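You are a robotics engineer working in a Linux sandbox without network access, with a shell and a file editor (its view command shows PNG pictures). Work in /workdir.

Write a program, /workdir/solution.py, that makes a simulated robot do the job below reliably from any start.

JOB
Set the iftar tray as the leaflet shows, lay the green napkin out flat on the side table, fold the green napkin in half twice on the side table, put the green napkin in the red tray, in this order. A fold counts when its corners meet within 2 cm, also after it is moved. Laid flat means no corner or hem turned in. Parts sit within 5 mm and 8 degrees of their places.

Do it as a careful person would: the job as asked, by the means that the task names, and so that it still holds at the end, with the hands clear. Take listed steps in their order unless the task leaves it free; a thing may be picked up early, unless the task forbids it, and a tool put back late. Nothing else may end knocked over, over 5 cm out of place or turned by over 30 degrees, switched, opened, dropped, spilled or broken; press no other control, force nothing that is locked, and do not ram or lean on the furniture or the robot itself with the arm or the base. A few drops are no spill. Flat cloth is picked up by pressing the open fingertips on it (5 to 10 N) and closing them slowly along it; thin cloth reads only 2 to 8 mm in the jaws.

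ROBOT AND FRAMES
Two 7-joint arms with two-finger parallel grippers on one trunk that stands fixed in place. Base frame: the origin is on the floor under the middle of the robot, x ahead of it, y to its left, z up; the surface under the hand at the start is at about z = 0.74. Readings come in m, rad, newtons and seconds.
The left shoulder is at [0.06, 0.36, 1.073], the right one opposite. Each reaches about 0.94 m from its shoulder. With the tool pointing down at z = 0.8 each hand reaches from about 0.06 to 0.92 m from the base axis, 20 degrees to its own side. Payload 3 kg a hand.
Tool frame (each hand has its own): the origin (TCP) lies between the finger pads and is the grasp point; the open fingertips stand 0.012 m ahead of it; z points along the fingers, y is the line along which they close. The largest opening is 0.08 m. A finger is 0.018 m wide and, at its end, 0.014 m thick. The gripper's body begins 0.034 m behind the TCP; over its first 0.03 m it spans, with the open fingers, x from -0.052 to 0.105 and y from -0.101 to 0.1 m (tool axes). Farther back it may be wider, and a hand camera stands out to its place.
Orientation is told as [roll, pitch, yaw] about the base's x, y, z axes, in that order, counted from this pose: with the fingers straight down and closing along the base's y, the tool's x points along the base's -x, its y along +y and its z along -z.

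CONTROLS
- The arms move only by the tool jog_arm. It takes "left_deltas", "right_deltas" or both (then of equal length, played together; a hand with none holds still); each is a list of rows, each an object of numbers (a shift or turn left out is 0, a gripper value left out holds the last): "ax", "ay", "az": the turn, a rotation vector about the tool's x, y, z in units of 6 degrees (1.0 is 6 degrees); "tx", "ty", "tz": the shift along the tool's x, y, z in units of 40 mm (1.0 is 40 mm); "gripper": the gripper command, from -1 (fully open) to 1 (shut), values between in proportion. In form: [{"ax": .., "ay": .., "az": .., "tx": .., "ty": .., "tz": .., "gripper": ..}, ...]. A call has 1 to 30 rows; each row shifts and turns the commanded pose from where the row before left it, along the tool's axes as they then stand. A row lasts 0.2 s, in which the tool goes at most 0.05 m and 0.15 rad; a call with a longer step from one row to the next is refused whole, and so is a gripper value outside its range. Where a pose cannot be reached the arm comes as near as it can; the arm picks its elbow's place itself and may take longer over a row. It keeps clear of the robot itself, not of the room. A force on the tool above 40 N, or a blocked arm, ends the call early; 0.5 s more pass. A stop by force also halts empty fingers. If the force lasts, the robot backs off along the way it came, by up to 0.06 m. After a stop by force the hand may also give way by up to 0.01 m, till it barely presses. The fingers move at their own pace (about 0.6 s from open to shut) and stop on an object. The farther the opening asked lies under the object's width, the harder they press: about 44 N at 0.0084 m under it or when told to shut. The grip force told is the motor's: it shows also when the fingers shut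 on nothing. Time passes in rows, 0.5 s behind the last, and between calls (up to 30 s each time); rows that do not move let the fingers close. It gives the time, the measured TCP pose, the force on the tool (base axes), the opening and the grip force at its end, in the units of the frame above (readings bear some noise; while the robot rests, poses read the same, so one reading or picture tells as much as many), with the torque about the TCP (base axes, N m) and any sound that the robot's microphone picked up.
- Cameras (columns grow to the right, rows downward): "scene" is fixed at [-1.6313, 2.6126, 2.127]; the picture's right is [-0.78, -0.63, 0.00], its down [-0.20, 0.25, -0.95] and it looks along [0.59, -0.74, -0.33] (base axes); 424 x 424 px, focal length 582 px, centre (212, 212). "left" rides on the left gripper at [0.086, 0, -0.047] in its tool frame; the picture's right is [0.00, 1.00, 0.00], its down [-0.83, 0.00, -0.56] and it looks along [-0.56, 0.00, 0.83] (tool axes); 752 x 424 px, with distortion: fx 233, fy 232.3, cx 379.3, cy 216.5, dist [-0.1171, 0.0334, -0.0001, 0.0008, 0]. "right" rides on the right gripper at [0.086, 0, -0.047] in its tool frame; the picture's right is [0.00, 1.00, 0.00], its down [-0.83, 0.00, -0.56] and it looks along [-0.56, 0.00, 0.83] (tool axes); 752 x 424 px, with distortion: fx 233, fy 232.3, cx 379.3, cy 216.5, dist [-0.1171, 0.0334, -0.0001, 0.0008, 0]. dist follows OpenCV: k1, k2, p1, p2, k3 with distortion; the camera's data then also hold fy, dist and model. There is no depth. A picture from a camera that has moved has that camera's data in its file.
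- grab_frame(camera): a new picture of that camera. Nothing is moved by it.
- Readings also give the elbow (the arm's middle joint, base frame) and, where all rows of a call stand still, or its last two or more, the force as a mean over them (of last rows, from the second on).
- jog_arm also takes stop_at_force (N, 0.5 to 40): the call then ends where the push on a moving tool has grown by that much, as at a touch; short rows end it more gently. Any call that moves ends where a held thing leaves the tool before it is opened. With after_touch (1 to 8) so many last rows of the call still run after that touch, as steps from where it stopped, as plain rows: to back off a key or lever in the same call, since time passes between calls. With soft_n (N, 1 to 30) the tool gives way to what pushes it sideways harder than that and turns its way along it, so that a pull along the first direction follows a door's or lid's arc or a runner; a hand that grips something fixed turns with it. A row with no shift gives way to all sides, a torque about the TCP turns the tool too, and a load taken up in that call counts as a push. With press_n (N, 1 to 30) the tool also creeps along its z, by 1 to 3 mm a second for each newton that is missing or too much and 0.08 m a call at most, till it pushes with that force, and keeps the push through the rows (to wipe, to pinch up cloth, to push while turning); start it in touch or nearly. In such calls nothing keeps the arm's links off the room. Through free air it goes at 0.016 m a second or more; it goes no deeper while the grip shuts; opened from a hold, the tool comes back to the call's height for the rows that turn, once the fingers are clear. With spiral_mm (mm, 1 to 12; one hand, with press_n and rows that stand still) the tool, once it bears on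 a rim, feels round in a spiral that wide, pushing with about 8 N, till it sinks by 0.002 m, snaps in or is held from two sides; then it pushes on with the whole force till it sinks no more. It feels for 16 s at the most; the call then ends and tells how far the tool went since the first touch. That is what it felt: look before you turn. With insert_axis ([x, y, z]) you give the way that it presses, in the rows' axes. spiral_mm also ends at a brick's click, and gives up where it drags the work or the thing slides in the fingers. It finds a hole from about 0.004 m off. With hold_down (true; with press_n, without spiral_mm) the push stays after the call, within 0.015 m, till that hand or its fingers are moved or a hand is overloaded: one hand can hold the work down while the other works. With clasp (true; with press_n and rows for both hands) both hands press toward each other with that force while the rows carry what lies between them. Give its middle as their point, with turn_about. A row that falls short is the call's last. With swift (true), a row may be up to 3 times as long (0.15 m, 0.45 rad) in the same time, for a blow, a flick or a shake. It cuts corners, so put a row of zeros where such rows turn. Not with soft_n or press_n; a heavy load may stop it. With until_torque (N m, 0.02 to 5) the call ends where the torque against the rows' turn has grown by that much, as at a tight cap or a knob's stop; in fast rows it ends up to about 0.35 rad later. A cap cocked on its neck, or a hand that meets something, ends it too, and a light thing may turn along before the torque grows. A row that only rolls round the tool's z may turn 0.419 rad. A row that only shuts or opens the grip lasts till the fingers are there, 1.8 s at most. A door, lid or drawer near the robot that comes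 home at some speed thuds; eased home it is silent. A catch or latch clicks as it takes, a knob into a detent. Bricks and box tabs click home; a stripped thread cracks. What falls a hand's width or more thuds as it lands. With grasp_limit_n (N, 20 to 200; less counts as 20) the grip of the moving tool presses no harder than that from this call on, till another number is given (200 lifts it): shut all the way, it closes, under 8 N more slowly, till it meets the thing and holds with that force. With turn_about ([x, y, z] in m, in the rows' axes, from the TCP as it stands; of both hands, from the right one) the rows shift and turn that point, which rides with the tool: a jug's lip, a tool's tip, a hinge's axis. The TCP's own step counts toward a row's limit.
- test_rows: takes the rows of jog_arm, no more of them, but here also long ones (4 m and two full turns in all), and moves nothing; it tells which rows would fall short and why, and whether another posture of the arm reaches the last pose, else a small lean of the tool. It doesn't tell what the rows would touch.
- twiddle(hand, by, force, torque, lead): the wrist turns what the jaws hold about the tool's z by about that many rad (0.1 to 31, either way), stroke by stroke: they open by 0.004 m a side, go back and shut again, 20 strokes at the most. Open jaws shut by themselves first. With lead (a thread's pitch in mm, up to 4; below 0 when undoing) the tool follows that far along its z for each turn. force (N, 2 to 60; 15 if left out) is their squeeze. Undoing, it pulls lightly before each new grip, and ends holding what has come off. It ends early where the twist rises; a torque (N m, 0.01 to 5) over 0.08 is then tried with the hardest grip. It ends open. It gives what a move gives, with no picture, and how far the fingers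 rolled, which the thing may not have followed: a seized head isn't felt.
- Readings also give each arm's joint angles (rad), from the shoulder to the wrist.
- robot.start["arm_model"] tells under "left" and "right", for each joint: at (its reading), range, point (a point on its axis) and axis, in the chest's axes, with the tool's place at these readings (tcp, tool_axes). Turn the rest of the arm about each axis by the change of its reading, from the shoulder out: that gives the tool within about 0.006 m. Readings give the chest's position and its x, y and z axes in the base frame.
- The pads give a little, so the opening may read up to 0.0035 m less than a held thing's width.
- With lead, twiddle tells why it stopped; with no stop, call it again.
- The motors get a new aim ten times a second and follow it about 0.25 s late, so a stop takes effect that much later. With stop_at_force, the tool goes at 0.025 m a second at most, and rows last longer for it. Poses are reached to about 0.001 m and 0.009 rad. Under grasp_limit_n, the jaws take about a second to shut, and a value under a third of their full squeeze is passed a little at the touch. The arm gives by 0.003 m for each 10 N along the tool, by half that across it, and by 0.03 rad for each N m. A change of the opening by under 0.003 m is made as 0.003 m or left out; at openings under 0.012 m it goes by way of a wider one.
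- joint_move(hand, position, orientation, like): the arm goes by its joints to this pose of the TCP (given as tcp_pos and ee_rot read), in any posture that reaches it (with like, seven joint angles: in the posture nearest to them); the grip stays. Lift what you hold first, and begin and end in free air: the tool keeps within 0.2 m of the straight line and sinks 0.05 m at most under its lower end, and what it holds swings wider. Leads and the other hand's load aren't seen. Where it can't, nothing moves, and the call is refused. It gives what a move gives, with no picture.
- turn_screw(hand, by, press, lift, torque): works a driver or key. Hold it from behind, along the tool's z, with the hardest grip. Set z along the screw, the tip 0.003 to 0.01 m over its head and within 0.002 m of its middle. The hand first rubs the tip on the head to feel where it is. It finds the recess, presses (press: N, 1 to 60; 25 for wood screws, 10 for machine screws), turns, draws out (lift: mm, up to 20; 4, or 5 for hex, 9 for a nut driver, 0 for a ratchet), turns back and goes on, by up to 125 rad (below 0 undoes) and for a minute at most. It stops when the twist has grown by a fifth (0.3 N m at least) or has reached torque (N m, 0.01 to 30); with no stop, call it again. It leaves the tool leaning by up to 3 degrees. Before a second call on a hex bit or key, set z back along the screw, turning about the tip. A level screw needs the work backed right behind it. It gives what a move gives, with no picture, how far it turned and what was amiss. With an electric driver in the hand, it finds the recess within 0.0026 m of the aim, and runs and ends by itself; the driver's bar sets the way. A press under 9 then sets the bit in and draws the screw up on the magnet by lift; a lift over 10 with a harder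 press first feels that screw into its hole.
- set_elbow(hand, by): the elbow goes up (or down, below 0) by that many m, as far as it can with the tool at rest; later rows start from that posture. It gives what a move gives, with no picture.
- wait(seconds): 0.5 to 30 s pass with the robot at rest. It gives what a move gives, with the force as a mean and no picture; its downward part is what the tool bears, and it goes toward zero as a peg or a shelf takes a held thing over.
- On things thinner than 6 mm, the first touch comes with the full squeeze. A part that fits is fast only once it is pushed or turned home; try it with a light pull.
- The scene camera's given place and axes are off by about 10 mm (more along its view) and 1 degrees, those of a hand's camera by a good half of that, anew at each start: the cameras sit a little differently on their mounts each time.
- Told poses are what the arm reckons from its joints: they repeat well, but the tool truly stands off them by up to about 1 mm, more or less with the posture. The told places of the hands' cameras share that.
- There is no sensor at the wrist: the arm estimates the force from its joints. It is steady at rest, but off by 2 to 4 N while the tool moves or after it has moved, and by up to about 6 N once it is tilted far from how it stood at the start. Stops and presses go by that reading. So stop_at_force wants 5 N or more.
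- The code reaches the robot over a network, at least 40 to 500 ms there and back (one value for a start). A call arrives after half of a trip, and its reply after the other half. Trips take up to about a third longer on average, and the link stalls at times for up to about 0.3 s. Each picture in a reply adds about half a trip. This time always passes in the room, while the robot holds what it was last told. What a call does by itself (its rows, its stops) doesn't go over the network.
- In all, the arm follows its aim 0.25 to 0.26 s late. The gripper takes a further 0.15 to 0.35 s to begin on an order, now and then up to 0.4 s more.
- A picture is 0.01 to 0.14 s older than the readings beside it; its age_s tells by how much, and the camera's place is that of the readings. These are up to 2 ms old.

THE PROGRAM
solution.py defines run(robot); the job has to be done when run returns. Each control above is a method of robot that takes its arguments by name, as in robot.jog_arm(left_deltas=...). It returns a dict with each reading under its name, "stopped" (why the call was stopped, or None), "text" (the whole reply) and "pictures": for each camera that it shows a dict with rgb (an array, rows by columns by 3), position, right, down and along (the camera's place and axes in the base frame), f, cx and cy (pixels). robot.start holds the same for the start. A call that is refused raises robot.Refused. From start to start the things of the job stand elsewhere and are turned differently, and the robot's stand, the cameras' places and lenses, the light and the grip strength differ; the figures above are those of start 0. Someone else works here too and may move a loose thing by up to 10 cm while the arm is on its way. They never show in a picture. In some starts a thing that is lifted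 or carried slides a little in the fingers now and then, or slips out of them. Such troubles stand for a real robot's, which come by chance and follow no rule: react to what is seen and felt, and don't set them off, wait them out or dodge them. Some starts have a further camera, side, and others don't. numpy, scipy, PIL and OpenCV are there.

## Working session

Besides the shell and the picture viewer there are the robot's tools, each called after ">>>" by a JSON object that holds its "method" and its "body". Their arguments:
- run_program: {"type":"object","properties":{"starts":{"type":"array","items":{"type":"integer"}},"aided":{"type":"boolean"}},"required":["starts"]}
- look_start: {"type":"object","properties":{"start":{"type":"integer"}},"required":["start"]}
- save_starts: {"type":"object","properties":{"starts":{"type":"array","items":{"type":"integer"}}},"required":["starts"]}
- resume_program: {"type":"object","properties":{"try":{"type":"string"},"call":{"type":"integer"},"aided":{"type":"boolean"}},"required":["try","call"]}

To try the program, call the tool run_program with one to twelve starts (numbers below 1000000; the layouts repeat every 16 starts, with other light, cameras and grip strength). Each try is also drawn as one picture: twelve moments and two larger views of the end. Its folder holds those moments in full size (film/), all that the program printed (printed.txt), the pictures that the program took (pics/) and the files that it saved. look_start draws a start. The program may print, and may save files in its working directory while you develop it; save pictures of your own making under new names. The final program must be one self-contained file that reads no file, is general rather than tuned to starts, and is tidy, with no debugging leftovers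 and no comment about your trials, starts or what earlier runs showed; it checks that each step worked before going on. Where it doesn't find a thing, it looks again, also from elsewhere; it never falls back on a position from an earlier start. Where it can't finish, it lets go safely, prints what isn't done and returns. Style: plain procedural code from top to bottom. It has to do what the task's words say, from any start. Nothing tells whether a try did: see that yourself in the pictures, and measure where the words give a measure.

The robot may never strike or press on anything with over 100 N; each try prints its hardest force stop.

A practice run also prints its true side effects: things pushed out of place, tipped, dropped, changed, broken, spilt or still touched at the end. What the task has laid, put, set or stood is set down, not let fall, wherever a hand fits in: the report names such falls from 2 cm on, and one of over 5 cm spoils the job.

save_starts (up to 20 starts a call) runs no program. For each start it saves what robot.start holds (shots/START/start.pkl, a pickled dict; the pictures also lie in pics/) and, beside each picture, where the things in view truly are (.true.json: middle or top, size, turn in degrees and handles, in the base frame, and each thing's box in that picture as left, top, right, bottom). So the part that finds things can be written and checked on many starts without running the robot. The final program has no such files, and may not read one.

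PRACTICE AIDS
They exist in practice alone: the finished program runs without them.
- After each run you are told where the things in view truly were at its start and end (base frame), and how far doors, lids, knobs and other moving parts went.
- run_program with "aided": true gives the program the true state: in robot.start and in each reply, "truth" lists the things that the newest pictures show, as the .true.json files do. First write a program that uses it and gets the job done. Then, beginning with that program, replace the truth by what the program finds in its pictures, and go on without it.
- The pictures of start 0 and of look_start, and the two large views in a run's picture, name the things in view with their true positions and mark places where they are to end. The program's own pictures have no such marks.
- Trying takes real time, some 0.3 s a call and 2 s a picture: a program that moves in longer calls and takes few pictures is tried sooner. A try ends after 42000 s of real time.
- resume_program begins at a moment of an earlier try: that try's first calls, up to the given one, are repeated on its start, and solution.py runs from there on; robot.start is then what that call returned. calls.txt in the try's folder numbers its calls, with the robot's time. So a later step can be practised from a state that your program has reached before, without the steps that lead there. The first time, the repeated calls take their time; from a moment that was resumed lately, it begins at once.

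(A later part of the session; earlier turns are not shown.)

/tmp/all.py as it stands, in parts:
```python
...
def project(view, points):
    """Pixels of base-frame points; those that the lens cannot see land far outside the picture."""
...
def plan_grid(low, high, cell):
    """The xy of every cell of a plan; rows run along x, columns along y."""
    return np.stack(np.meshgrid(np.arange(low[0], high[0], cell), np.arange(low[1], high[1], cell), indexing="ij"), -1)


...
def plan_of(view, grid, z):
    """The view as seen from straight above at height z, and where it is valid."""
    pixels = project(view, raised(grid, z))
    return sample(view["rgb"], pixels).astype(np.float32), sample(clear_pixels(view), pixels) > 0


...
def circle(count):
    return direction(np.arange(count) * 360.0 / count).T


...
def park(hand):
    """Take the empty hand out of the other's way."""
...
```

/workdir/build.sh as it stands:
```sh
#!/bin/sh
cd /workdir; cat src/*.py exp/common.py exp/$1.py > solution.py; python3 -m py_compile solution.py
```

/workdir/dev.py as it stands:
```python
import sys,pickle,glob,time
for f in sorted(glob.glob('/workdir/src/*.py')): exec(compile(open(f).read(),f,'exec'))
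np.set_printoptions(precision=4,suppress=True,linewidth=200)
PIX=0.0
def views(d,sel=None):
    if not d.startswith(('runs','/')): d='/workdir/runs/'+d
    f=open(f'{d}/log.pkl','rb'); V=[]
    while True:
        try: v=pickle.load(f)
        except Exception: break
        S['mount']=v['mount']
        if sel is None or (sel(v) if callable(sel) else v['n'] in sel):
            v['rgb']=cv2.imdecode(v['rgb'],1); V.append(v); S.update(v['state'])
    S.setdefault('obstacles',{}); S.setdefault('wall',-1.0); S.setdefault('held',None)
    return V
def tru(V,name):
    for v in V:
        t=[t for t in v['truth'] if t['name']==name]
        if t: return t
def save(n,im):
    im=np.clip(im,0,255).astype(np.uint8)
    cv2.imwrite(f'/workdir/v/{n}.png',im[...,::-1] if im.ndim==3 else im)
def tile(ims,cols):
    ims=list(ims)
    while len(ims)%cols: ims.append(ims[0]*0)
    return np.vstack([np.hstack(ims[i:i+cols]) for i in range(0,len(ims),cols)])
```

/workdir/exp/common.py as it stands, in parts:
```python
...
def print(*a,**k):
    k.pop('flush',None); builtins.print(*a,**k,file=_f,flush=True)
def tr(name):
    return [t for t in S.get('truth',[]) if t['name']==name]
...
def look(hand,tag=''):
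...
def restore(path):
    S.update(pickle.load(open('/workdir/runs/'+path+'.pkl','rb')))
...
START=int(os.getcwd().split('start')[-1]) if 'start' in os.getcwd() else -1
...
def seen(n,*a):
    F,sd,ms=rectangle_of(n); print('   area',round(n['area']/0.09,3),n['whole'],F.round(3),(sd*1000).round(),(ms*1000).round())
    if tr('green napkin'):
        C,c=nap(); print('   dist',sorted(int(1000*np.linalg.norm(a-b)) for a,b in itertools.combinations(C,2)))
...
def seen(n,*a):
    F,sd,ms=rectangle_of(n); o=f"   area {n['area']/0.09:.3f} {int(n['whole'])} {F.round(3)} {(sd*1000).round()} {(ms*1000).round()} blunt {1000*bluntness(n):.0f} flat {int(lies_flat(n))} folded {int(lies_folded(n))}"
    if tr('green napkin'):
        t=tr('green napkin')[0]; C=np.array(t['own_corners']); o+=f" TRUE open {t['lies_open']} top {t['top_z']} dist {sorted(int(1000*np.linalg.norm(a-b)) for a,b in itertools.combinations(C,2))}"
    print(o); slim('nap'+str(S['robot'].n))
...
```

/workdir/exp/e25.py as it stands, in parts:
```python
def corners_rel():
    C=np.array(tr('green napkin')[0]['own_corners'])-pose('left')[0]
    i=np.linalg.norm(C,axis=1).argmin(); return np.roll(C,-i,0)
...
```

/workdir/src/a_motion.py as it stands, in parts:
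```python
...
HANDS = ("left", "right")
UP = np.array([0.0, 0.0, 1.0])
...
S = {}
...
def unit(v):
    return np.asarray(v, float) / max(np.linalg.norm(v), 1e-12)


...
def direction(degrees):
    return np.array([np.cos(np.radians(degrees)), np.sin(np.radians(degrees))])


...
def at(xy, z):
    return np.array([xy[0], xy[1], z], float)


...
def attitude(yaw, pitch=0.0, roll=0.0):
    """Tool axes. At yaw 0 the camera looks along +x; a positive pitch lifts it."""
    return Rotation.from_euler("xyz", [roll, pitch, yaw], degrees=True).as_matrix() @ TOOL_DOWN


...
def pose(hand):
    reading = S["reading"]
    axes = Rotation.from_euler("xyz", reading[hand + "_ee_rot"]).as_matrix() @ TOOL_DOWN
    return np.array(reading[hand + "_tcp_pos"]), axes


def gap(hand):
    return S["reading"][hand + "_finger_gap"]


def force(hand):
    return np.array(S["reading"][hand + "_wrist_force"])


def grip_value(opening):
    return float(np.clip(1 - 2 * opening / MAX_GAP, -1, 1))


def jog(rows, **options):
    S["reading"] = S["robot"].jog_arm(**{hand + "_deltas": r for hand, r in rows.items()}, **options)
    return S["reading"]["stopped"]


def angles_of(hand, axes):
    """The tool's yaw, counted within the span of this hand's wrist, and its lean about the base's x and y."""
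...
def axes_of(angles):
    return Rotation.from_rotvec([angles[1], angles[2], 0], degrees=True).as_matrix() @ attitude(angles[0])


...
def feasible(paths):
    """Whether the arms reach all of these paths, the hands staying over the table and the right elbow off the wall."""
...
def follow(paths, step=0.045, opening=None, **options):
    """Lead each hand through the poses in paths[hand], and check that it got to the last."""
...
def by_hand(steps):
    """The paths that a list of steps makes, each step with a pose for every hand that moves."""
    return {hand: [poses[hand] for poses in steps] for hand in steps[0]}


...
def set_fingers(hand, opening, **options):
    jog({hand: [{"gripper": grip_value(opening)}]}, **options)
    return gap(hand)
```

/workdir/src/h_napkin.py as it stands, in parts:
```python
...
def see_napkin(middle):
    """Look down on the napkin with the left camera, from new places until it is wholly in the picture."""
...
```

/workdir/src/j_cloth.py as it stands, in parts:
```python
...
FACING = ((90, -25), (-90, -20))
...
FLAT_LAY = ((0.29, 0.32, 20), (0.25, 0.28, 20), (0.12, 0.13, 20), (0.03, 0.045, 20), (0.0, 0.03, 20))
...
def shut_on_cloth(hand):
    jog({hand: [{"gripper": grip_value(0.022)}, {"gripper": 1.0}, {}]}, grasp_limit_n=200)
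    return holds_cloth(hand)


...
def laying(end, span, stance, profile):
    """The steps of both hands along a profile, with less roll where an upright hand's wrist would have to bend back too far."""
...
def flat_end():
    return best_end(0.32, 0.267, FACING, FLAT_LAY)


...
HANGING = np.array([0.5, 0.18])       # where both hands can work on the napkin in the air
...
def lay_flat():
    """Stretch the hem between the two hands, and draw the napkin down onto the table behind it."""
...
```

>>> {"method": "run_program", "body": {"starts": [56,62,50,53], "aided": true}}

```text
start 56: the program ran to its end; ended at 204 s after 106 calls; force stops 0; side effects: none; picture: runs/087_start56/film.png
truly, at the start (base frame, m): red tray middle [0.537, -0.228, 0.748], turned 118.0 degrees; steel coaster middle [0.549, -0.602, 0.756], turned 141.0 degrees; tea glass middle [0.761, -0.572, 0.767], turned -96.0 degrees; glass cover middle [0.635, -0.462, 0.766], turned -88.0 degrees; date bowl middle [0.533, -0.478, 0.762], turned 122.0 degrees; date middle [0.435, -0.446, 0.759], turned 55.0 degrees; date middle [0.349, -0.554, 0.749], turned 52.0 degrees; date middle [0.444, -0.562, 0.759], turned 6.0 degrees; green napkin middle [0.525, -0.003, 0.755], its own corners [[0.494, -0.027, 0.741], [0.475, 0.029, 0.78], [0.474, 0.06, 0.745], [0.62, -0.059, 0.759]], 29% lying open; side table top [0.725, -0.265, 0.74], turned -90.0 degrees; red tray top [0.586, -0.202, 0.744], turned 118.0 degrees; wooden board middle [0.526, -0.51, 0.745], turned -88.0 degrees; iftar tray leaflet middle [0.901, -0.309, 0.873], turned -94.0 degrees
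truly, at the end (base frame, m): red tray middle [0.537, -0.228, 0.748], turned 118.0 degrees; steel coaster middle [0.549, -0.602, 0.756], turned 141.0 degrees; tea glass middle [0.761, -0.572, 0.767], turned -96.0 degrees; glass cover middle [0.635, -0.462, 0.766], turned -88.0 degrees; date bowl middle [0.533, -0.478, 0.762], turned 122.0 degrees; date middle [0.435, -0.446, 0.759], turned 55.0 degrees; date middle [0.349, -0.554, 0.749], turned 52.0 degrees; date middle [0.444, -0.562, 0.759], turned 6.0 degrees; green napkin middle [0.444, 0.184, 0.753], its own corners [[0.479, 0.159, 0.741], [0.568, 0.242, 0.744], [0.526, 0.144, 0.742], [0.473, 0.175, 0.742]], 28% lying open; side table top [0.725, -0.265, 0.74], turned -90.0 degrees; red tray top [0.586, -0.202, 0.744], turned 118.0 degrees; wooden board middle [0.526, -0.51, 0.745], turned -88.0 degrees

start 62: the program ran to its end; ended at 121 s after 80 calls; force stops 0; side effects: napkin is still touched; picture: runs/087_start62/film.png
truly, at the start (base frame, m): red tray middle [0.447, -0.119, 0.748], turned 80.0 degrees; steel coaster middle [0.418, -0.474, 0.758], turned 15.0 degrees; tea glass middle [0.58, -0.568, 0.767], turned -167.0 degrees; glass cover middle [0.542, -0.32, 0.766], turned -70.0 degrees; date bowl middle [0.443, -0.34, 0.762], turned -87.0 degrees; date middle [0.339, -0.339, 0.759], turned -17.0 degrees; date middle [0.344, -0.387, 0.759], turned 45.0 degrees; date middle [0.283, -0.368, 0.759], turned -149.0 degrees; green napkin middle [0.475, 0.08, 0.754], its own corners [[0.442, 0.048, 0.741], [0.401, 0.113, 0.741], [0.484, 0.233, 0.741], [0.555, -0.013, 0.741]], 37% lying open; side table top [0.625, -0.165, 0.74], turned -90.0 degrees; red tray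 top [0.501, -0.129, 0.744], turned 80.0 degrees; iftar tray leaflet middle [0.763, -0.214, 0.873], turned -88.0 degrees; wooden board middle [0.429, -0.397, 0.745], turned -93.0 degrees
truly, at the end (base frame, m): red tray middle [0.447, -0.119, 0.748], turned 80.0 degrees; steel coaster middle [0.418, -0.474, 0.758], turned 15.0 degrees; tea glass middle [0.58, -0.568, 0.767], turned -167.0 degrees; glass cover middle [0.542, -0.32, 0.766], turned -70.0 degrees; date bowl middle [0.443, -0.34, 0.762], turned -87.0 degrees; date middle [0.339, -0.339, 0.759], turned -17.0 degrees; date middle [0.344, -0.387, 0.759], turned 45.0 degrees; date middle [0.283, -0.368, 0.759], turned -149.0 degrees; green napkin middle [0.506, 0.183, 1.232], its own corners [[0.495, 0.179, 1.465], [0.482, 0.118, 1.169], [0.555, 0.143, 1.032], [0.436, 0.166, 1.183]], 13% lying open; red tray top [0.501, -0.129, 0.744], turned 80.0 degrees; iftar tray leaflet middle [0.763, -0.214, 0.873], turned -88.0 degrees

start 50: the program ran to its end; ended at 116 s after 82 calls; force stops 0; side effects: napkin is still touched; picture: runs/087_start50/film.png
truly, at the start (base frame, m): red tray middle [0.491, -0.283, 0.748], turned 102.0 degrees; steel coaster middle [0.521, -0.588, 0.758], turned -90.0 degrees; tea glass middle [0.643, -0.659, 0.784], turned -54.0 degrees; glass cover middle [0.606, -0.502, 0.766], turned -90.0 degrees; date bowl middle [0.461, -0.51, 0.762], turned -90.0 degrees; date middle [0.361, -0.479, 0.759], turned -97.0 degrees; date middle [0.315, -0.603, 0.749], turned 70.0 degrees; date middle [0.44, -0.61, 0.759], turned -28.0 degrees; green napkin middle [0.574, -0.048, 0.755], its own corners [[0.54, -0.073, 0.741], [0.521, -0.008, 0.787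], [0.532, 0.018, 0.747], [0.651, -0.141, 0.741]], 30% lying open; side table top [0.675, -0.315, 0.74], turned -90.0 degrees; red tray top [0.544, -0.272, 0.744], turned 102.0 degrees; wooden board middle [0.496, -0.546, 0.745], turned -90.0 degrees; iftar tray leaflet middle [0.812, -0.317, 0.873], turned -97.0 degrees
truly, at the end (base frame, m): red tray middle [0.491, -0.283, 0.748], turned 102.0 degrees; steel coaster middle [0.521, -0.588, 0.758], turned -90.0 degrees; tea glass middle [0.643, -0.659, 0.784], turned -54.0 degrees; glass cover middle [0.606, -0.502, 0.766], turned -90.0 degrees; date bowl middle [0.461, -0.51, 0.762], turned -90.0 degrees; green napkin middle [0.492, 0.18, 1.234], its own corners [[0.483, 0.222, 1.178], [0.498, 0.18, 1.463], [0.53, 0.123, 1.173], [0.491, 0.165, 1.03]], 15% lying open; side table top [0.675, -0.315, 0.74], turned -90.0 degrees; red tray top [0.544, -0.272, 0.744], turned 102.0 degrees

start 53: the program ran to its end; ended at 126 s after 80 calls; force stops 0; side effects: napkin is still touched; picture: runs/087_start53/film.png
truly, at the start (base frame, m): red tray middle [0.45, -0.042, 0.748], turned -88.0 degrees; steel coaster middle [0.444, -0.369, 0.758], turned -22.0 degrees; tea glass middle [0.675, -0.387, 0.784], turned 54.0 degrees; glass cover middle [0.561, -0.3, 0.766], turned -125.0 degrees; date bowl middle [0.389, -0.271, 0.762], turned -88.0 degrees; date middle [0.371, -0.348, 0.759], turned -80.0 degrees; date middle [0.274, -0.237, 0.759], turned 17.0 degrees; date middle [0.29, -0.389, 0.759], turned -37.0 degrees; green napkin middle [0.5, 0.237, 0.756], its own corners [[0.465, 0.217, 0.741], [0.434, 0.24, 0.756], [0.456, 0.281, 0.754], [0.594, 0.204, 0.741]], 28% lying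 open; side table top [0.625, -0.065, 0.74], turned -90.0 degrees; red tray top [0.395, -0.045, 0.744], turned -88.0 degrees; iftar tray leaflet middle [0.779, -0.093, 0.873], turned -102.0 degrees; wooden board middle [0.425, -0.305, 0.745], turned -88.0 degrees
truly, at the end (base frame, m): red tray middle [0.45, -0.042, 0.748], turned -88.0 degrees; steel coaster middle [0.444, -0.369, 0.758], turned -22.0 degrees; tea glass middle [0.675, -0.387, 0.784], turned 54.0 degrees; glass cover middle [0.561, -0.3, 0.766], turned -125.0 degrees; date bowl middle [0.389, -0.271, 0.762], turned -88.0 degrees; date middle [0.371, -0.348, 0.759], turned -80.0 degrees; date middle [0.274, -0.237, 0.759], turned 17.0 degrees; date middle [0.29, -0.389, 0.759], turned -37.0 degrees; green napkin middle [0.505, 0.179, 1.231], its own corners [[0.511, 0.241, 1.162], [0.478, 0.18, 1.454], [0.473, 0.206, 1.184], [0.534, 0.146, 1.031]], 16% lying open; side table top [0.625, -0.065, 0.74], turned -90.0 degrees; red tray top [0.395, -0.045, 0.744], turned -88.0 degrees; iftar tray leaflet middle [0.779, -0.093, 0.873], turned -102.0 degrees
```

```bash
cd /workdir; for s in 56 62 50 53; do echo == $s; grep -v "\[pic" runs/087_start$s/log.txt | cut -c1-170 | head -24; done
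cat > t30.py <<'E'
from dev import *
ims=[]
for r in sys.argv[1:]:
    for v in views(r,lambda v:v['tag'].startswith('[')):
        m=cv2.convertScaleAbs(v['rgb'],alpha=1.4)
        for p in project(v,np.array(tru([v],'green napkin')[0]['own_corners'])): cv2.circle(m,p.round().astype(int).tolist(),2,(255,0,0),-1)
        c=project(v,v['poses']['left'][0]-[0,0,.28]).astype(int)
        m=np.pad(m,((100,100),(0,0),(0,0)))[c[1]:c[1]+200,c[0]-65:c[0]+65][::-1,::-1].copy(); cv2.putText(m,v['tag'],(0,10),0,0.4,(255,255,0),1); ims.append(m)
save('a',tile(ims,12))
E
python3 t30.py 087_start62 087_start50 087_start53
```

```text
== 56
broke the pinch took no cloth
broke no corner of the napkin hangs free
broke the pinch took no cloth
== 62
shut_on_cloth call 39 t 63.6: left -> True
    call 39 t 63.6 168 None [0.5352 0.1672 1.2373] [ -78.9 -149.5   56.7] F [-5.9  3.4 -0.9] gap 0.0018 35.6
HUNG 44
[0, 0, 0] 49 [[-5, -1, 16], [-32, -51, -282], [53, -40, -417], [-65, 0, -268]]
[0, -45, 0] 52 [[-5, 10, 11], [-46, -31, -282], [-5, -77, -410], [-36, 28, -275]]
[0, -75, 0] 55 [[-5, 15, 4], [-29, -6, -277], [-49, -42, -400], [11, 41, -271]]
[-30, -75, 0] 58 [[-4, 16, 2], [2, 6, -274], [-39, -39, -396], [5, 40, -258]]
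[30, -75, 0] 61 [[-4, 14, 6], [-44, -63, -264], [-36, -70, -403], [-34, 42, -276]]
[0, -40, 0] 64 [[-5, 9, 12], [-45, -43, -281], [12, -73, -413], [-56, 15, -273]]
[0, 0, 0] 67 [[-5, -1, 15], [-27, -57, -282], [54, -38, -418], [-62, -15, -267]]
[0, 45, 0] 70 [[-5, -11, 12], [-25, -38, -280], [53, -23, -410], [-56, -6, -257]]
[0, 0, 0] 73 [[-5, -1, 15], [-33, -56, -282], [53, -41, -418], [-64, -16, -267]]
[0, 0, -45] 76 [[-15, 0, 7], [5, 24, -287], [-8, -40, -404], [-24, 34, -262]]
    ! 77 test_rows left hand would fall short: row 8, 9, 10, 11, 12, 13 (row 8: the arm is stretched; short by 0.001 m and 0.052 rad; no clear posture reaches the last po
follow broke off: a pose is out of reach.
[0, 0, 0] 80 [[-6, -1, 15], [-10, -65, -280], [57, -31, -418], [-63, -22, -267]]
== 50
shut_on_cloth call 40 t 60.8: left -> True
    call 40 t 60.8 169 None [0.5422 0.252  1.2756] [  11.7 -149.9   56.1] F [-0.2 -1.3  0.5] gap 0.0016 37.1
HUNG 46
[0, 0, 0] 51 [[-2, 0, 14], [20, -53, -274], [1, 4, -418], [-14, 39, -272]]
[0, -45, 0] 54 [[-1, 10, 10], [35, -62, -274], [-3, -34, -412], [2, 13, -276]]
[0, -75, 0] 57 [[-2, 13, 3], [28, -65, -269], [-3, -34, -404], [-3, -3, -274]]
[-30, -75, 0] 60 [[-1, 14, 2], [35, -59, -261], [1, -4, -402], [-6, -13, -285]]
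[30, -75, 0] 63 [[-2, 12, 5], [36, -15, -282], [11, -54, -395], [-9, 4, -259]]
[0, -40, 0] 66 [[-2, 9, 11], [38, -59, -274], [-5, -35, -414], [9, 22, -273]]
[0, 0, 0] 69 [[-1, 1, 13], [19, -58, -275], [-6, -9, -420], [-4, 33, -271]]
[0, 45, 0] 72 [[-2, -9, 9], [10, -40, -279], [-3, 27, -414], [-27, 47, -273]]
[0, 0, 0] 75 [[-2, 0, 13], [21, -61, -276], [-9, -7, -420], [-10, 34, -272]]
[0, 0, -45] 78 [[-10, 0, 7], [-22, -39, -250], [52, 50, -402], [-24, 0, -296]]
    ! 79 test_rows left hand would fall short: row 8, 9, 10, 11, 12 (row 8: the arm is stretched; short by 0.0 m and 0.122 rad; no clear posture reaches the last pose fro
follow broke off: a pose is out of reach.
[0, 0, 0] 82 [[-2, 0, 13], [38, -58, -278], [-5, -11, -420], [-18, 39, -272]]
== 53
shut_on_cloth call 39 t 65.6: left -> True
    call 39 t 65.6 179 None [0.4763 0.1726 1.255 ] [ -78.6 -151.3   52.4] F [-3.  -0.2 -4.6] gap 0.0016 28.4
HUNG 44
[0, 0, 0] 49 [[-21, 0, 6], [-33, 4, -263], [45, -21, -418], [3, 69, -287]]
[0, -45, 0] 52 [[-21, 5, 5], [-34, -5, -259], [39, -42, -412], [3, 49, -288]]
[0, -75, 0] 55 [[-21, 6, 2], [-34, -10, -254], [33, -49, -403], [9, 35, -285]]
[-30, -75, 0] 58 [[-19, 9, -9], [-11, -36, -240], [53, -21, -396], [-5, 13, -295]]
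[30, -75, 0] 61 [[-18, 4, 12], [-42, -6, -265], [3, -58, -403], [18, 34, -269]]
[0, -40, 0] 64 [[-21, 6, 7], [-31, 7, -259], [39, -41, -413], [-1, 61, -284]]
[0, 0, 0] 67 [[-21, 0, 7], [-33, 15, -264], [32, -30, -418], [2, 65, -286]]
[0, 45, 0] 70 [[-22, -3, 4], [-31, 31, -258], [37, -15, -412], [8, 69, -283]]
[0, 0, 0] 73 [[-22, 0, 4], [-32, 24, -265], [31, -32, -419], [9, 59, -289]]
[0, 0, -45] 76 [[-18, 0, -12], [9, -25, -245], [64, 15, -400], [-5, 23, -301]]
    ! 77 test_rows left hand would fall short: row 8, 9, 10, 11, 12, 13 (row 8: the arm is stretched; short by 0.001 m and 0.052 rad; no clear posture reaches the last po
follow broke off: a pose is out of reach.
[0, 0, 0] 80 [[-22, 0, 4], [-29, 30, -265], [31, -31, -419], [11, 62, -288]]
```

View /workdir/v/a.png

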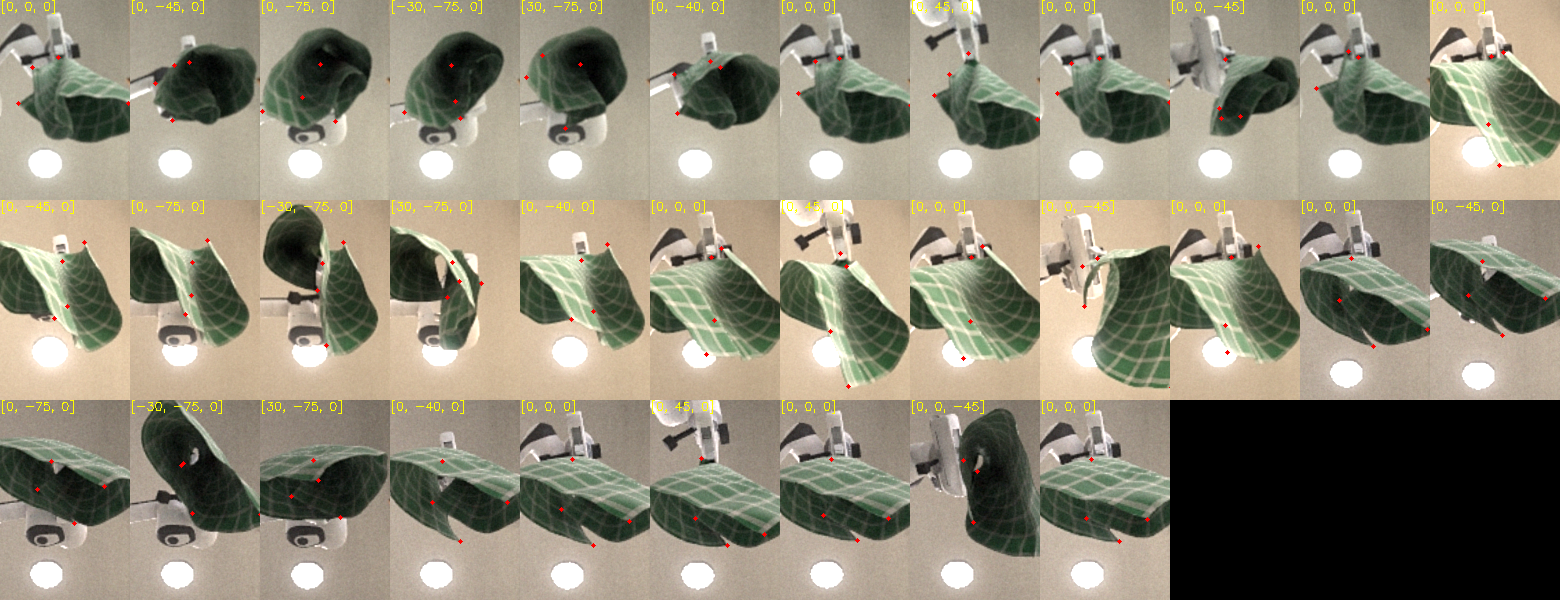

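```bash
cd /workdir
cat > exp/e26.py <<'E'
def corners_rel(h='left'):
    C=np.array(tr('green napkin')[0]['own_corners'])
    i=np.linalg.norm(C-pose('left')[0],axis=1).argmin(); return (1000*(np.roll(C,-i,0)-pose(h)[0])).round().astype(int).tolist()
def both(tag):
    look('left',tag); look('right',tag); print(tag,S['robot'].n,gap('right'),force('right'),corners_rel(),corners_rel('right'))
def main(robot):
    restore(f'087_start{START}/hung')
    top=at(HANGING,1.40); way=at(direction(100),0); axes=attitude(100,-100)
    follow({'left':[(top,attitude(-80))]*6})
    P=lambda a,b:(top-a*way-b*UP,axes)
    follow({'right':[P(0.13,0.1)]},opening=0.04)
    for b in (0.022,0.028,0.035,0.045,0.055,0.07):
        if feasible({'right':[P(0.1,b),P(0.018,b)]}): break
    print('b',b)
    follow({'right':[P(0.1,b),P(0.06,b)]},step=0.02); both('near')
    follow({'right':[P(0.018,b)]},step=0.012); both('in')
    set_fingers('right',0.006); both('shut')
    for a,d in ((0.015,0.07),(0.01,0.13),(0.0,0.19),(0.0,0.24)):
        follow({'right':[P(a,d)]},step=0.012); both(f'd{d}')
    follow({'right':[P(0,0.262)]},step=0.012)
    print(shut_on_cloth('right')); both('held')
    lay_flat(); park('right'); seen(see_napkin(flat_end()+[0.13,0]))
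E
./build.sh e26
cat > t31.py <<'E'
from dev import *
ims=[]
for v in views(sys.argv[1]):
    m=cv2.convertScaleAbs(v['rgb'],alpha=1.3); T=tru([v],'green napkin')
    if T:
        for p in project(v,np.array(T[0]['own_corners'])): cv2.circle(m,p.round().astype(int).tolist(),3,(255,0,0),-1)
    m=m[:,230:530].copy() if 'see_' not in v['tag'] else cv2.resize(m[:,160:584],(300,300)).repeat(1,0)
    m=np.pad(m,((0,424-len(m)),(0,0),(0,0))); cv2.putText(m,v['hand'][0]+' '+v['tag'][:20],(0,14),0,0.55,(255,255,0),2); ims.append(cv2.resize(m,None,fx=.85,fy=.85))
save('a',tile(ims[:24],6))
E
```

```text
(no output)
```

>>> {"method": "resume_program", "body": {"try": "087_start50", "call": 46, "aided": true}}

```text
start 50: the program ran to its end; ended at 121 s after 50 calls; force stops 0; side effects: none; picture: runs/088_start50/film.png
truly, at the start (base frame, m): red tray middle [0.491, -0.283, 0.748], turned 102.0 degrees; steel coaster middle [0.521, -0.588, 0.758], turned -90.0 degrees; tea glass middle [0.643, -0.659, 0.784], turned -54.0 degrees; glass cover middle [0.606, -0.502, 0.766], turned -90.0 degrees; date bowl middle [0.461, -0.51, 0.762], turned -90.0 degrees; date middle [0.361, -0.479, 0.759], turned -97.0 degrees; date middle [0.315, -0.603, 0.749], turned 70.0 degrees; date middle [0.44, -0.61, 0.759], turned -28.0 degrees; green napkin middle [0.574, -0.048, 0.755], its own corners [[0.54, -0.073, 0.741], [0.521, -0.008, 0.787], [0.532, 0.018, 0.747], [0.651, -0.141, 0.741]], 30% lying open; side table top [0.675, -0.315, 0.74], turned -90.0 degrees; red tray top [0.544, -0.272, 0.744], turned 102.0 degrees; wooden board middle [0.496, -0.546, 0.745], turned -90.0 degrees; iftar tray leaflet middle [0.812, -0.317, 0.873], turned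 -97.0 degrees
truly, at the end (base frame, m): red tray middle [0.491, -0.283, 0.748], turned 102.0 degrees; steel coaster middle [0.521, -0.588, 0.758], turned -90.0 degrees; tea glass middle [0.643, -0.659, 0.784], turned -54.0 degrees; glass cover middle [0.606, -0.502, 0.766], turned -90.0 degrees; date bowl middle [0.461, -0.51, 0.762], turned -90.0 degrees; date middle [0.361, -0.479, 0.759], turned -97.0 degrees; date middle [0.315, -0.603, 0.749], turned 70.0 degrees; date middle [0.44, -0.61, 0.759], turned -28.0 degrees; green napkin middle [0.491, 0.087, 0.745], its own corners [[0.645, 0.202, 0.741], [0.459, 0.255, 0.769], [0.399, -0.029, 0.741], [0.597, -0.074, 0.741]], 68% lying open; side table top [0.675, -0.315, 0.74], turned -90.0 degrees; red tray top [0.544, -0.272, 0.744], turned 102.0 degrees; wooden board middle [0.496, -0.546, 0.745], turned -90.0 degrees
```

```bash
cd /workdir; grep -v "\[pic" runs/088_start50/log.txt | cut -c1-250 | head -30; python3 t31.py 088_start50
```

```text
b 0.022
near 9 0.04 [-2.7  4.1 -3.3] [[0, 2, 14], [-57, -21, -272], [3, 5, -418], [33, 18, -271]] [[-10, 61, 36], [-67, 38, -250], [-7, 64, -396], [23, 77, -249]]
in 13 0.04 [-1.6  3.7 -2.9] [[0, 2, 14], [-58, -16, -271], [8, 5, -418], [33, 22, -272]] [[-4, 19, 37], [-62, 2, -248], [4, 22, -395], [29, 40, -249]]
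shut 16 0.0062 [-2.6  3.5 -5. ] [[0, 1, 13], [-63, -23, -270], [-5, 4, -418], [31, 9, -272]] [[-3, 19, 37], [-66, -5, -246], [-8, 22, -394], [28, 27, -248]]
d0.07 20 0.006 [ 0.4  3.8 -3.4] [[0, 2, 14], [-68, -69, -266], [-28, 4, -415], [28, -3, -270]] [[-3, 17, 84], [-71, -54, -196], [-31, 19, -345], [25, 12, -200]]
d0.13 24 0.006 [-1.8  3.8 -3.6] [[0, 2, 14], [-51, -7, -270], [-54, 9, -412], [8, -2, -271]] [[-2, 12, 144], [-53, 3, -140], [-56, 19, -282], [6, 8, -141]]
d0.19 28 0.006 [-0.4  3.8 -3.4] [[0, 2, 14], [-50, 12, -265], [-73, 19, -408], [7, 22, -274]] [[0, 2, 204], [-50, 12, -75], [-73, 19, -218], [7, 22, -84]]
d0.24 32 0.006 [-0.2  2.7 -2.1] [[0, 2, 14], [-16, 4, -276], [-64, -28, -404], [-16, 27, -269]] [[0, 2, 254], [-16, 4, -36], [-64, -28, -164], [-16, 27, -29]]
True
held 37 0.0018 [-1.   5.  -3.1] [[0, 2, 14], [0, -1, -270], [-61, -29, -405], [-11, 32, -267]] [[0, 2, 276], [0, -1, -8], [-61, -29, -143], [-11, 32, -5]]
   area 0.670 1 [ 0.506  0.09  80.972] [308. 238.] [ 5. 38. 16. 24.] blunt 25 flat 0 folded 0 TRUE open 0.68 top 0.769 dist [195, 203, 280, 291, 337, 357]
```

View /workdir/v/a.png

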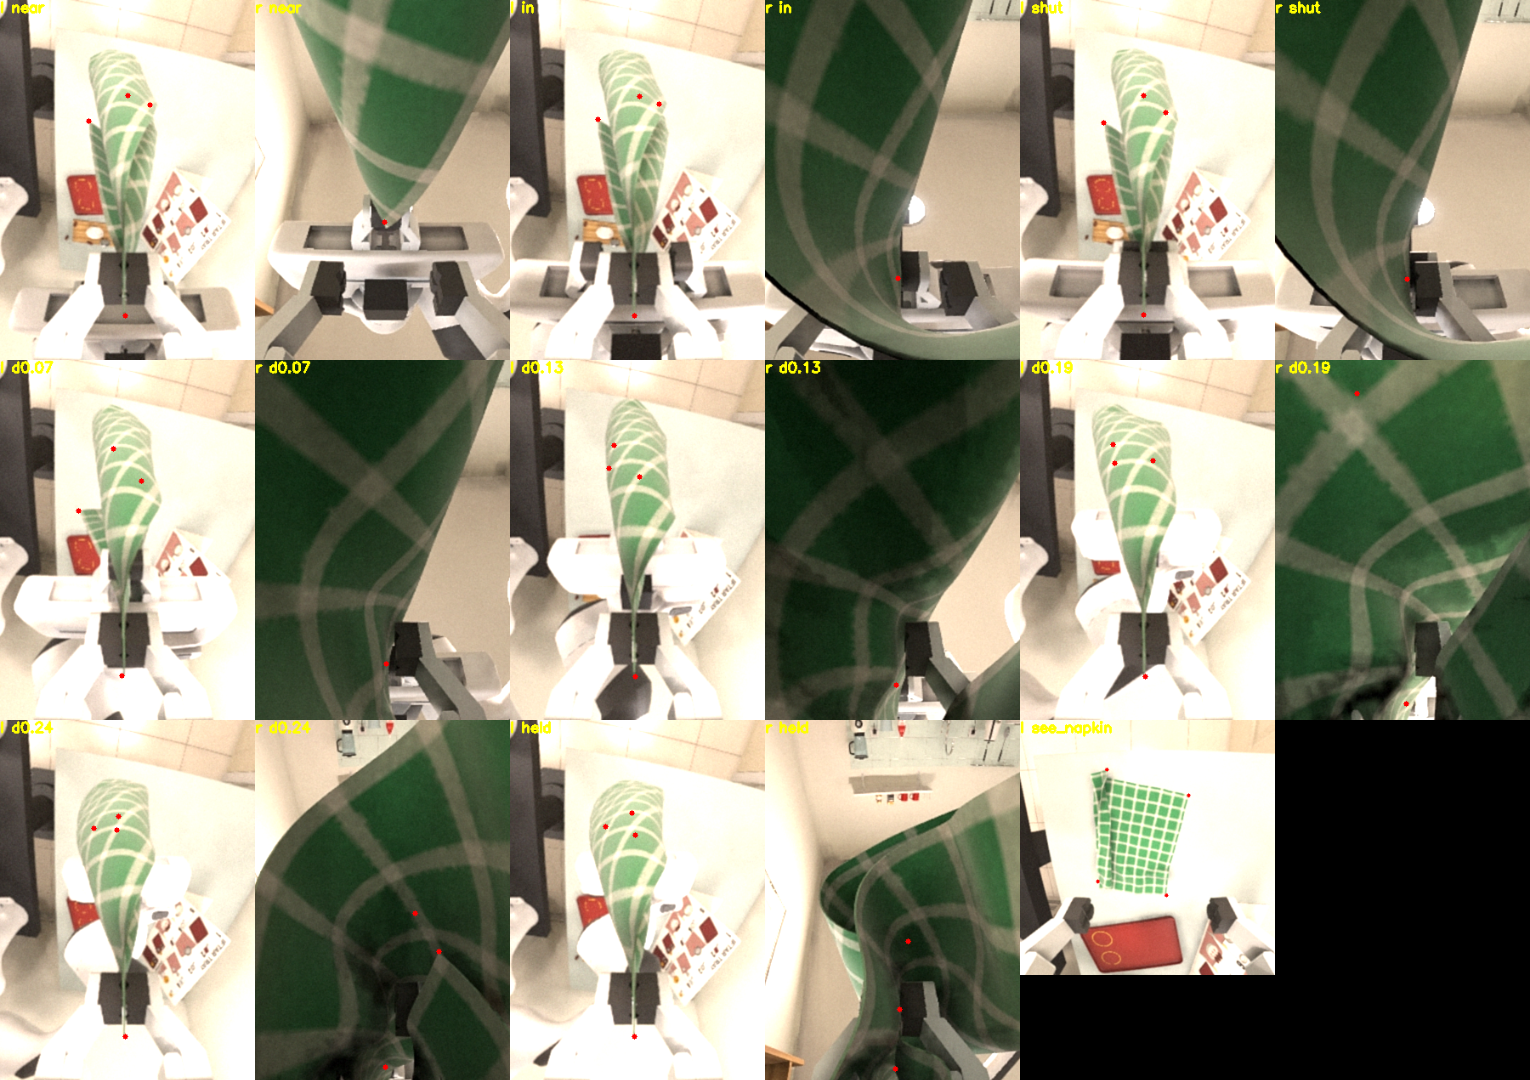

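```bash
cd /workdir
tail -14 runs/088_start50/calls.txt; ls runs/088_start50/film; python3 -c "
from dev import *
import glob
F=sorted(glob.glob('runs/088_start50/film/*.png'))[-6:]
ims=[cv2.imread(f)[...,::-1] for f in F]; print(ims[0].shape,F)
v=views('088_start50')[-1]; g=plan_grid([.25,-.15],[.72,.35],.001); p=plan_of(v,g,.742)[0][::-1,::-1]
ims=[cv2.resize(m,(500,int(500*m.shape[0]/m.shape[1]))) for m in ims[1:]]; ims.append(cv2.resize(p,ims[0].shape[1::-1]))
save('a',tile(ims,3))"
```

```text
83 95.5 s grab_frame
84 95.9 s test_rows
85 99.8 s jog_arm
86 99.9 s test_rows
87 106.4 s jog_arm
88 107.8 s jog_arm
89 107.9 s test_rows
90 110.9 s jog_arm
91 111.0 s test_rows
92 114.7 s jog_arm
93 118.2 s joint_move
94 118.3 s test_rows
95 120.8 s jog_arm
96 120.9 s grab_frame
00_0s.png
01_14s.png
02_19s.png
03_36s.png
04_51s.png
05_57s.png
06_74s.png
07_81s.png
08_92s.png
09_106s.png
10_115s.png
11_121s.png
(400, 640, 3) ['runs/088_start50/film/06_74s.png', 'runs/088_start50/film/07_81s.png', 'runs/088_start50/film/08_92s.png', 'runs/088_start50/film/09_106s.png', 'runs/088_start50/film/10_115s.png', 'runs/088_start50/film/11_121s.png']
```

View /workdir/v/a.png

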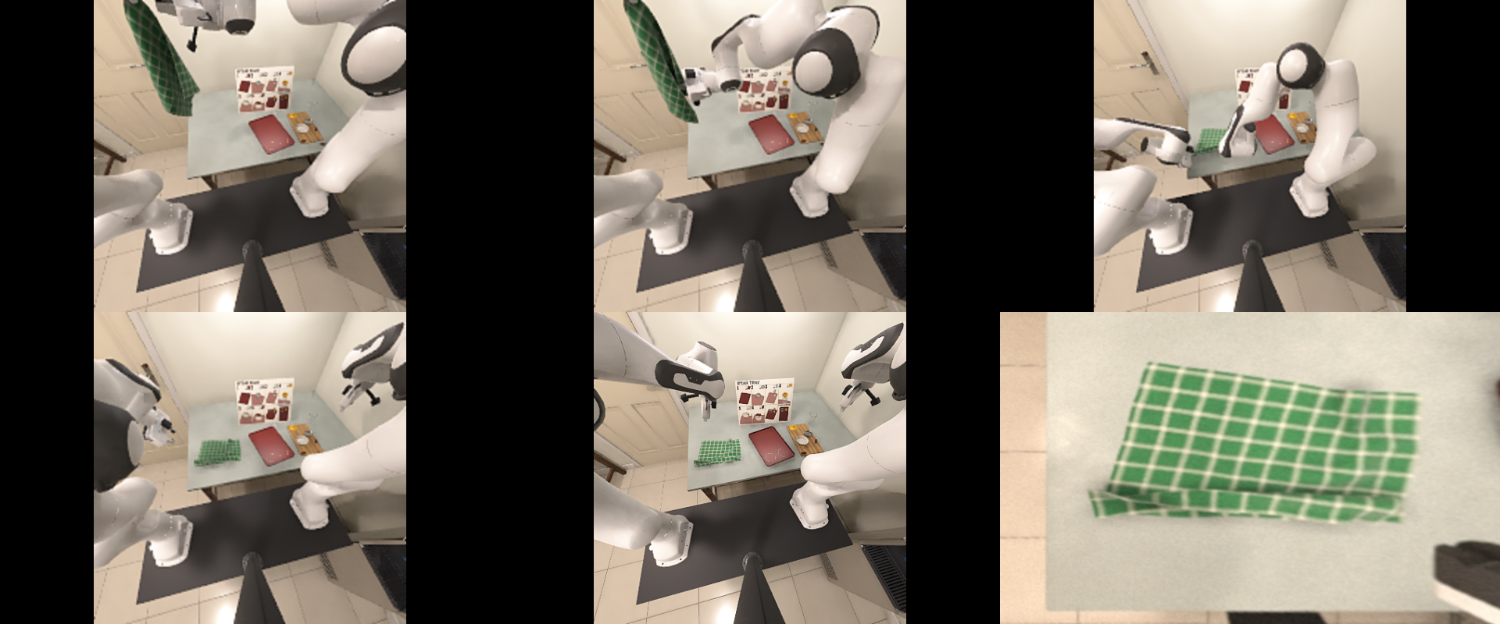

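```bash
cd /workdir; cat > exp/e26.py <<'E'
def corners_rel(h='left'):
    C=np.array(tr('green napkin')[0]['own_corners'])
    i=np.linalg.norm(C-pose('left')[0],axis=1).argmin(); return (1000*(np.roll(C,-i,0)-pose(h)[0])).round().astype(int).tolist()
def both(tag):
    look('left',tag); look('right',tag); print(tag,S['robot'].n,gap('right'),pose('left')[0],corners_rel(),corners_rel('right'))
def lay_flat():
    (top, axes), low = pose("left"), pose("right")[0]
    span, yaw = np.linalg.norm(top - low), angles_of("left", axes)[0]
    steps, end = [], flat_end()
    for part in np.linspace(0, 1, 7)[1:]:
        middle = (1 - part) * (top + low) / 2 + part * np.array([0.54, end[1], 1.14])
        half = unit((1 - part) * unit(top - low) + [0, part, 0]) * span / 2
        steps.append({"left": (middle + half, axes_of([yaw + part * (-90 - yaw), -25 * part, 0])),
                      "right": (middle - half, attitude(100 - 10 * part, -100 + 80 * part))})
    follow(by_hand(steps)); both('taut')
    follow(by_hand(laying(end, span, FACING, FLAT_LAY)), step=0.023); both('down')
    jog({hand: [{"gripper": grip_value(0.06)}] for hand in HANDS}); both('open')
    follow(by_hand(laying(end, span + 0.05, FACING, ((-0.015, 0.06, 20), (-0.015, 0.08, 20)))), step=0.03); both('up')
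    follow(by_hand(laying(end, span + 0.05, FACING, ((0.05, 0.14, 0), (0.05, 0.24, 0)))), step=0.03)
def main(robot):
    restore(f'087_start{START}/hung')
    top=at(HANGING,1.40); way=at(direction(100),0); axes=attitude(100,-100)
    follow({'left':[(top,attitude(-80))]*6})
    P=lambda a,b,p=-100:(top-a*way-b*UP,attitude(100,p))
    follow({'right':[P(0.13,0.1)]},opening=0.04)
    follow({'right':[P(0.1,0.022),P(0.05,0.022)]},step=0.02); both('near')
    follow({'right':[P(0.018,0.022)]},step=0.012)
    set_fingers('right',0.006)
    follow({'right':[P(0.012,0.07),P(0.0,0.13,-85),P(-0.01,0.19,-85)]},step=0.012); both('mid')
    follow({'right':[P(-0.015,0.24),P(-0.015,0.255)]},step=0.012)
    print(shut_on_cloth('right')); both('held')
    lay_flat(); park('right'); seen(see_napkin(flat_end()+[0.13,0]))
E
./build.sh e26
```

```text
(no output)
```

>>> {"method": "resume_program", "body": {"try": "087_start50", "call": 46, "aided": true}}

```text
start 50: the program ran to its end; ended at 120 s after 43 calls; force stops 0; side effects: none; picture: runs/089_start50/film.png
truly, at the start (base frame, m): red tray middle [0.491, -0.283, 0.748], turned 102.0 degrees; steel coaster middle [0.521, -0.588, 0.758], turned -90.0 degrees; tea glass middle [0.643, -0.659, 0.784], turned -54.0 degrees; glass cover middle [0.606, -0.502, 0.766], turned -90.0 degrees; date bowl middle [0.461, -0.51, 0.762], turned -90.0 degrees; date middle [0.361, -0.479, 0.759], turned -97.0 degrees; date middle [0.315, -0.603, 0.749], turned 70.0 degrees; date middle [0.44, -0.61, 0.759], turned -28.0 degrees; green napkin middle [0.574, -0.048, 0.755], its own corners [[0.54, -0.073, 0.741], [0.521, -0.008, 0.787], [0.532, 0.018, 0.747], [0.651, -0.141, 0.741]], 30% lying open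; side table top [0.675, -0.315, 0.74], turned -90.0 degrees; red tray top [0.544, -0.272, 0.744], turned 102.0 degrees; wooden board middle [0.496, -0.546, 0.745], turned -90.0 degrees; iftar tray leaflet middle [0.812, -0.317, 0.873], turned -97.0 degrees
truly, at the end (base frame, m): red tray middle [0.491, -0.283, 0.748], turned 102.0 degrees; steel coaster middle [0.521, -0.588, 0.758], turned -90.0 degrees; tea glass middle [0.643, -0.659, 0.784], turned -54.0 degrees; glass cover middle [0.606, -0.502, 0.766], turned -90.0 degrees; date bowl middle [0.461, -0.51, 0.762], turned -90.0 degrees; date middle [0.361, -0.479, 0.759], turned -97.0 degrees; date middle [0.315, -0.603, 0.749], turned 70.0 degrees; date middle [0.44, -0.61, 0.759], turned -28.0 degrees; green napkin middle [0.484, 0.091, 0.745], its own corners [[0.648, 0.18, 0.741], [0.453, 0.263, 0.774], [0.384, -0.022, 0.741], [0.589, -0.056, 0.741]], 64% lying open; side table top [0.675, -0.315, 0.74], turned -90.0 degrees; red tray top [0.544, -0.272, 0.744], turned 102.0 degrees; wooden board middle [0.496, -0.546, 0.745], turned -90.0 degrees
```

```bash
cd /workdir; grep -v "\[pic" runs/089_start50/log.txt | cut -c1-250 | head -30; python3 t31.py 089_start50
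```

```text
near 8 0.04 [0.4996 0.18   1.4004] [[0, 2, 14], [-56, -23, -272], [1, 5, -418], [32, 14, -271]] [[-9, 51, 36], [-65, 26, -250], [-8, 54, -396], [23, 64, -249]]
mid 15 0.006 [0.4998 0.1805 1.4003] [[0, 2, 14], [-16, 30, -273], [-41, -9, -406], [42, 30, -273]] [[1, -8, 204], [-15, 20, -83], [-40, -18, -216], [43, 21, -83]]
True
held 20 0.0021 [0.4999 0.1805 1.4003] [[0, 2, 14], [-6, 32, -272], [-39, -5, -405], [46, 18, -271]] [[3, -13, 269], [-3, 18, -17], [-36, -19, -150], [49, 3, -16]]
taut 24 0.0021 [0.5402 0.2563 1.1391] [[0, 8, 12], [0, -268, -21], [21, -304, -188], [-9, -83, -247]] [[0, 263, 12], [0, -13, -21], [21, -49, -188], [-9, 172, -247]]
down 28 0.0021 [0.4245 0.2573 0.7707] [[-4, 8, 11], [8, -267, -21], [169, -309, -30], [222, -78, -30]] [[-4, 262, 12], [7, -13, -20], [169, -55, -29], [221, 176, -29]]
open 31 0.0598 [0.425  0.2579 0.7707] [[20, 9, 1], [-8, -269, -30], [164, -313, -30], [223, -78, -30]] [[20, 264, 2], [-8, -14, -29], [164, -58, -29], [223, 177, -29]]
up 35 0.0598 [0.4097 0.2818 0.8199] [[44, -19, -46], [-26, -304, -79], [179, -338, -79], [238, -102, -79]] [[45, 288, -46], [-25, 3, -79], [180, -32, -79], [239, 204, -79]]
   area 0.631 1 [ 0.519  0.101 83.695] [312. 234.] [ 6.  9. 35. 60.] blunt 24 flat 0 folded 0 TRUE open 0.64 top 0.774 dist [207, 214, 243, 295, 332, 348]
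```

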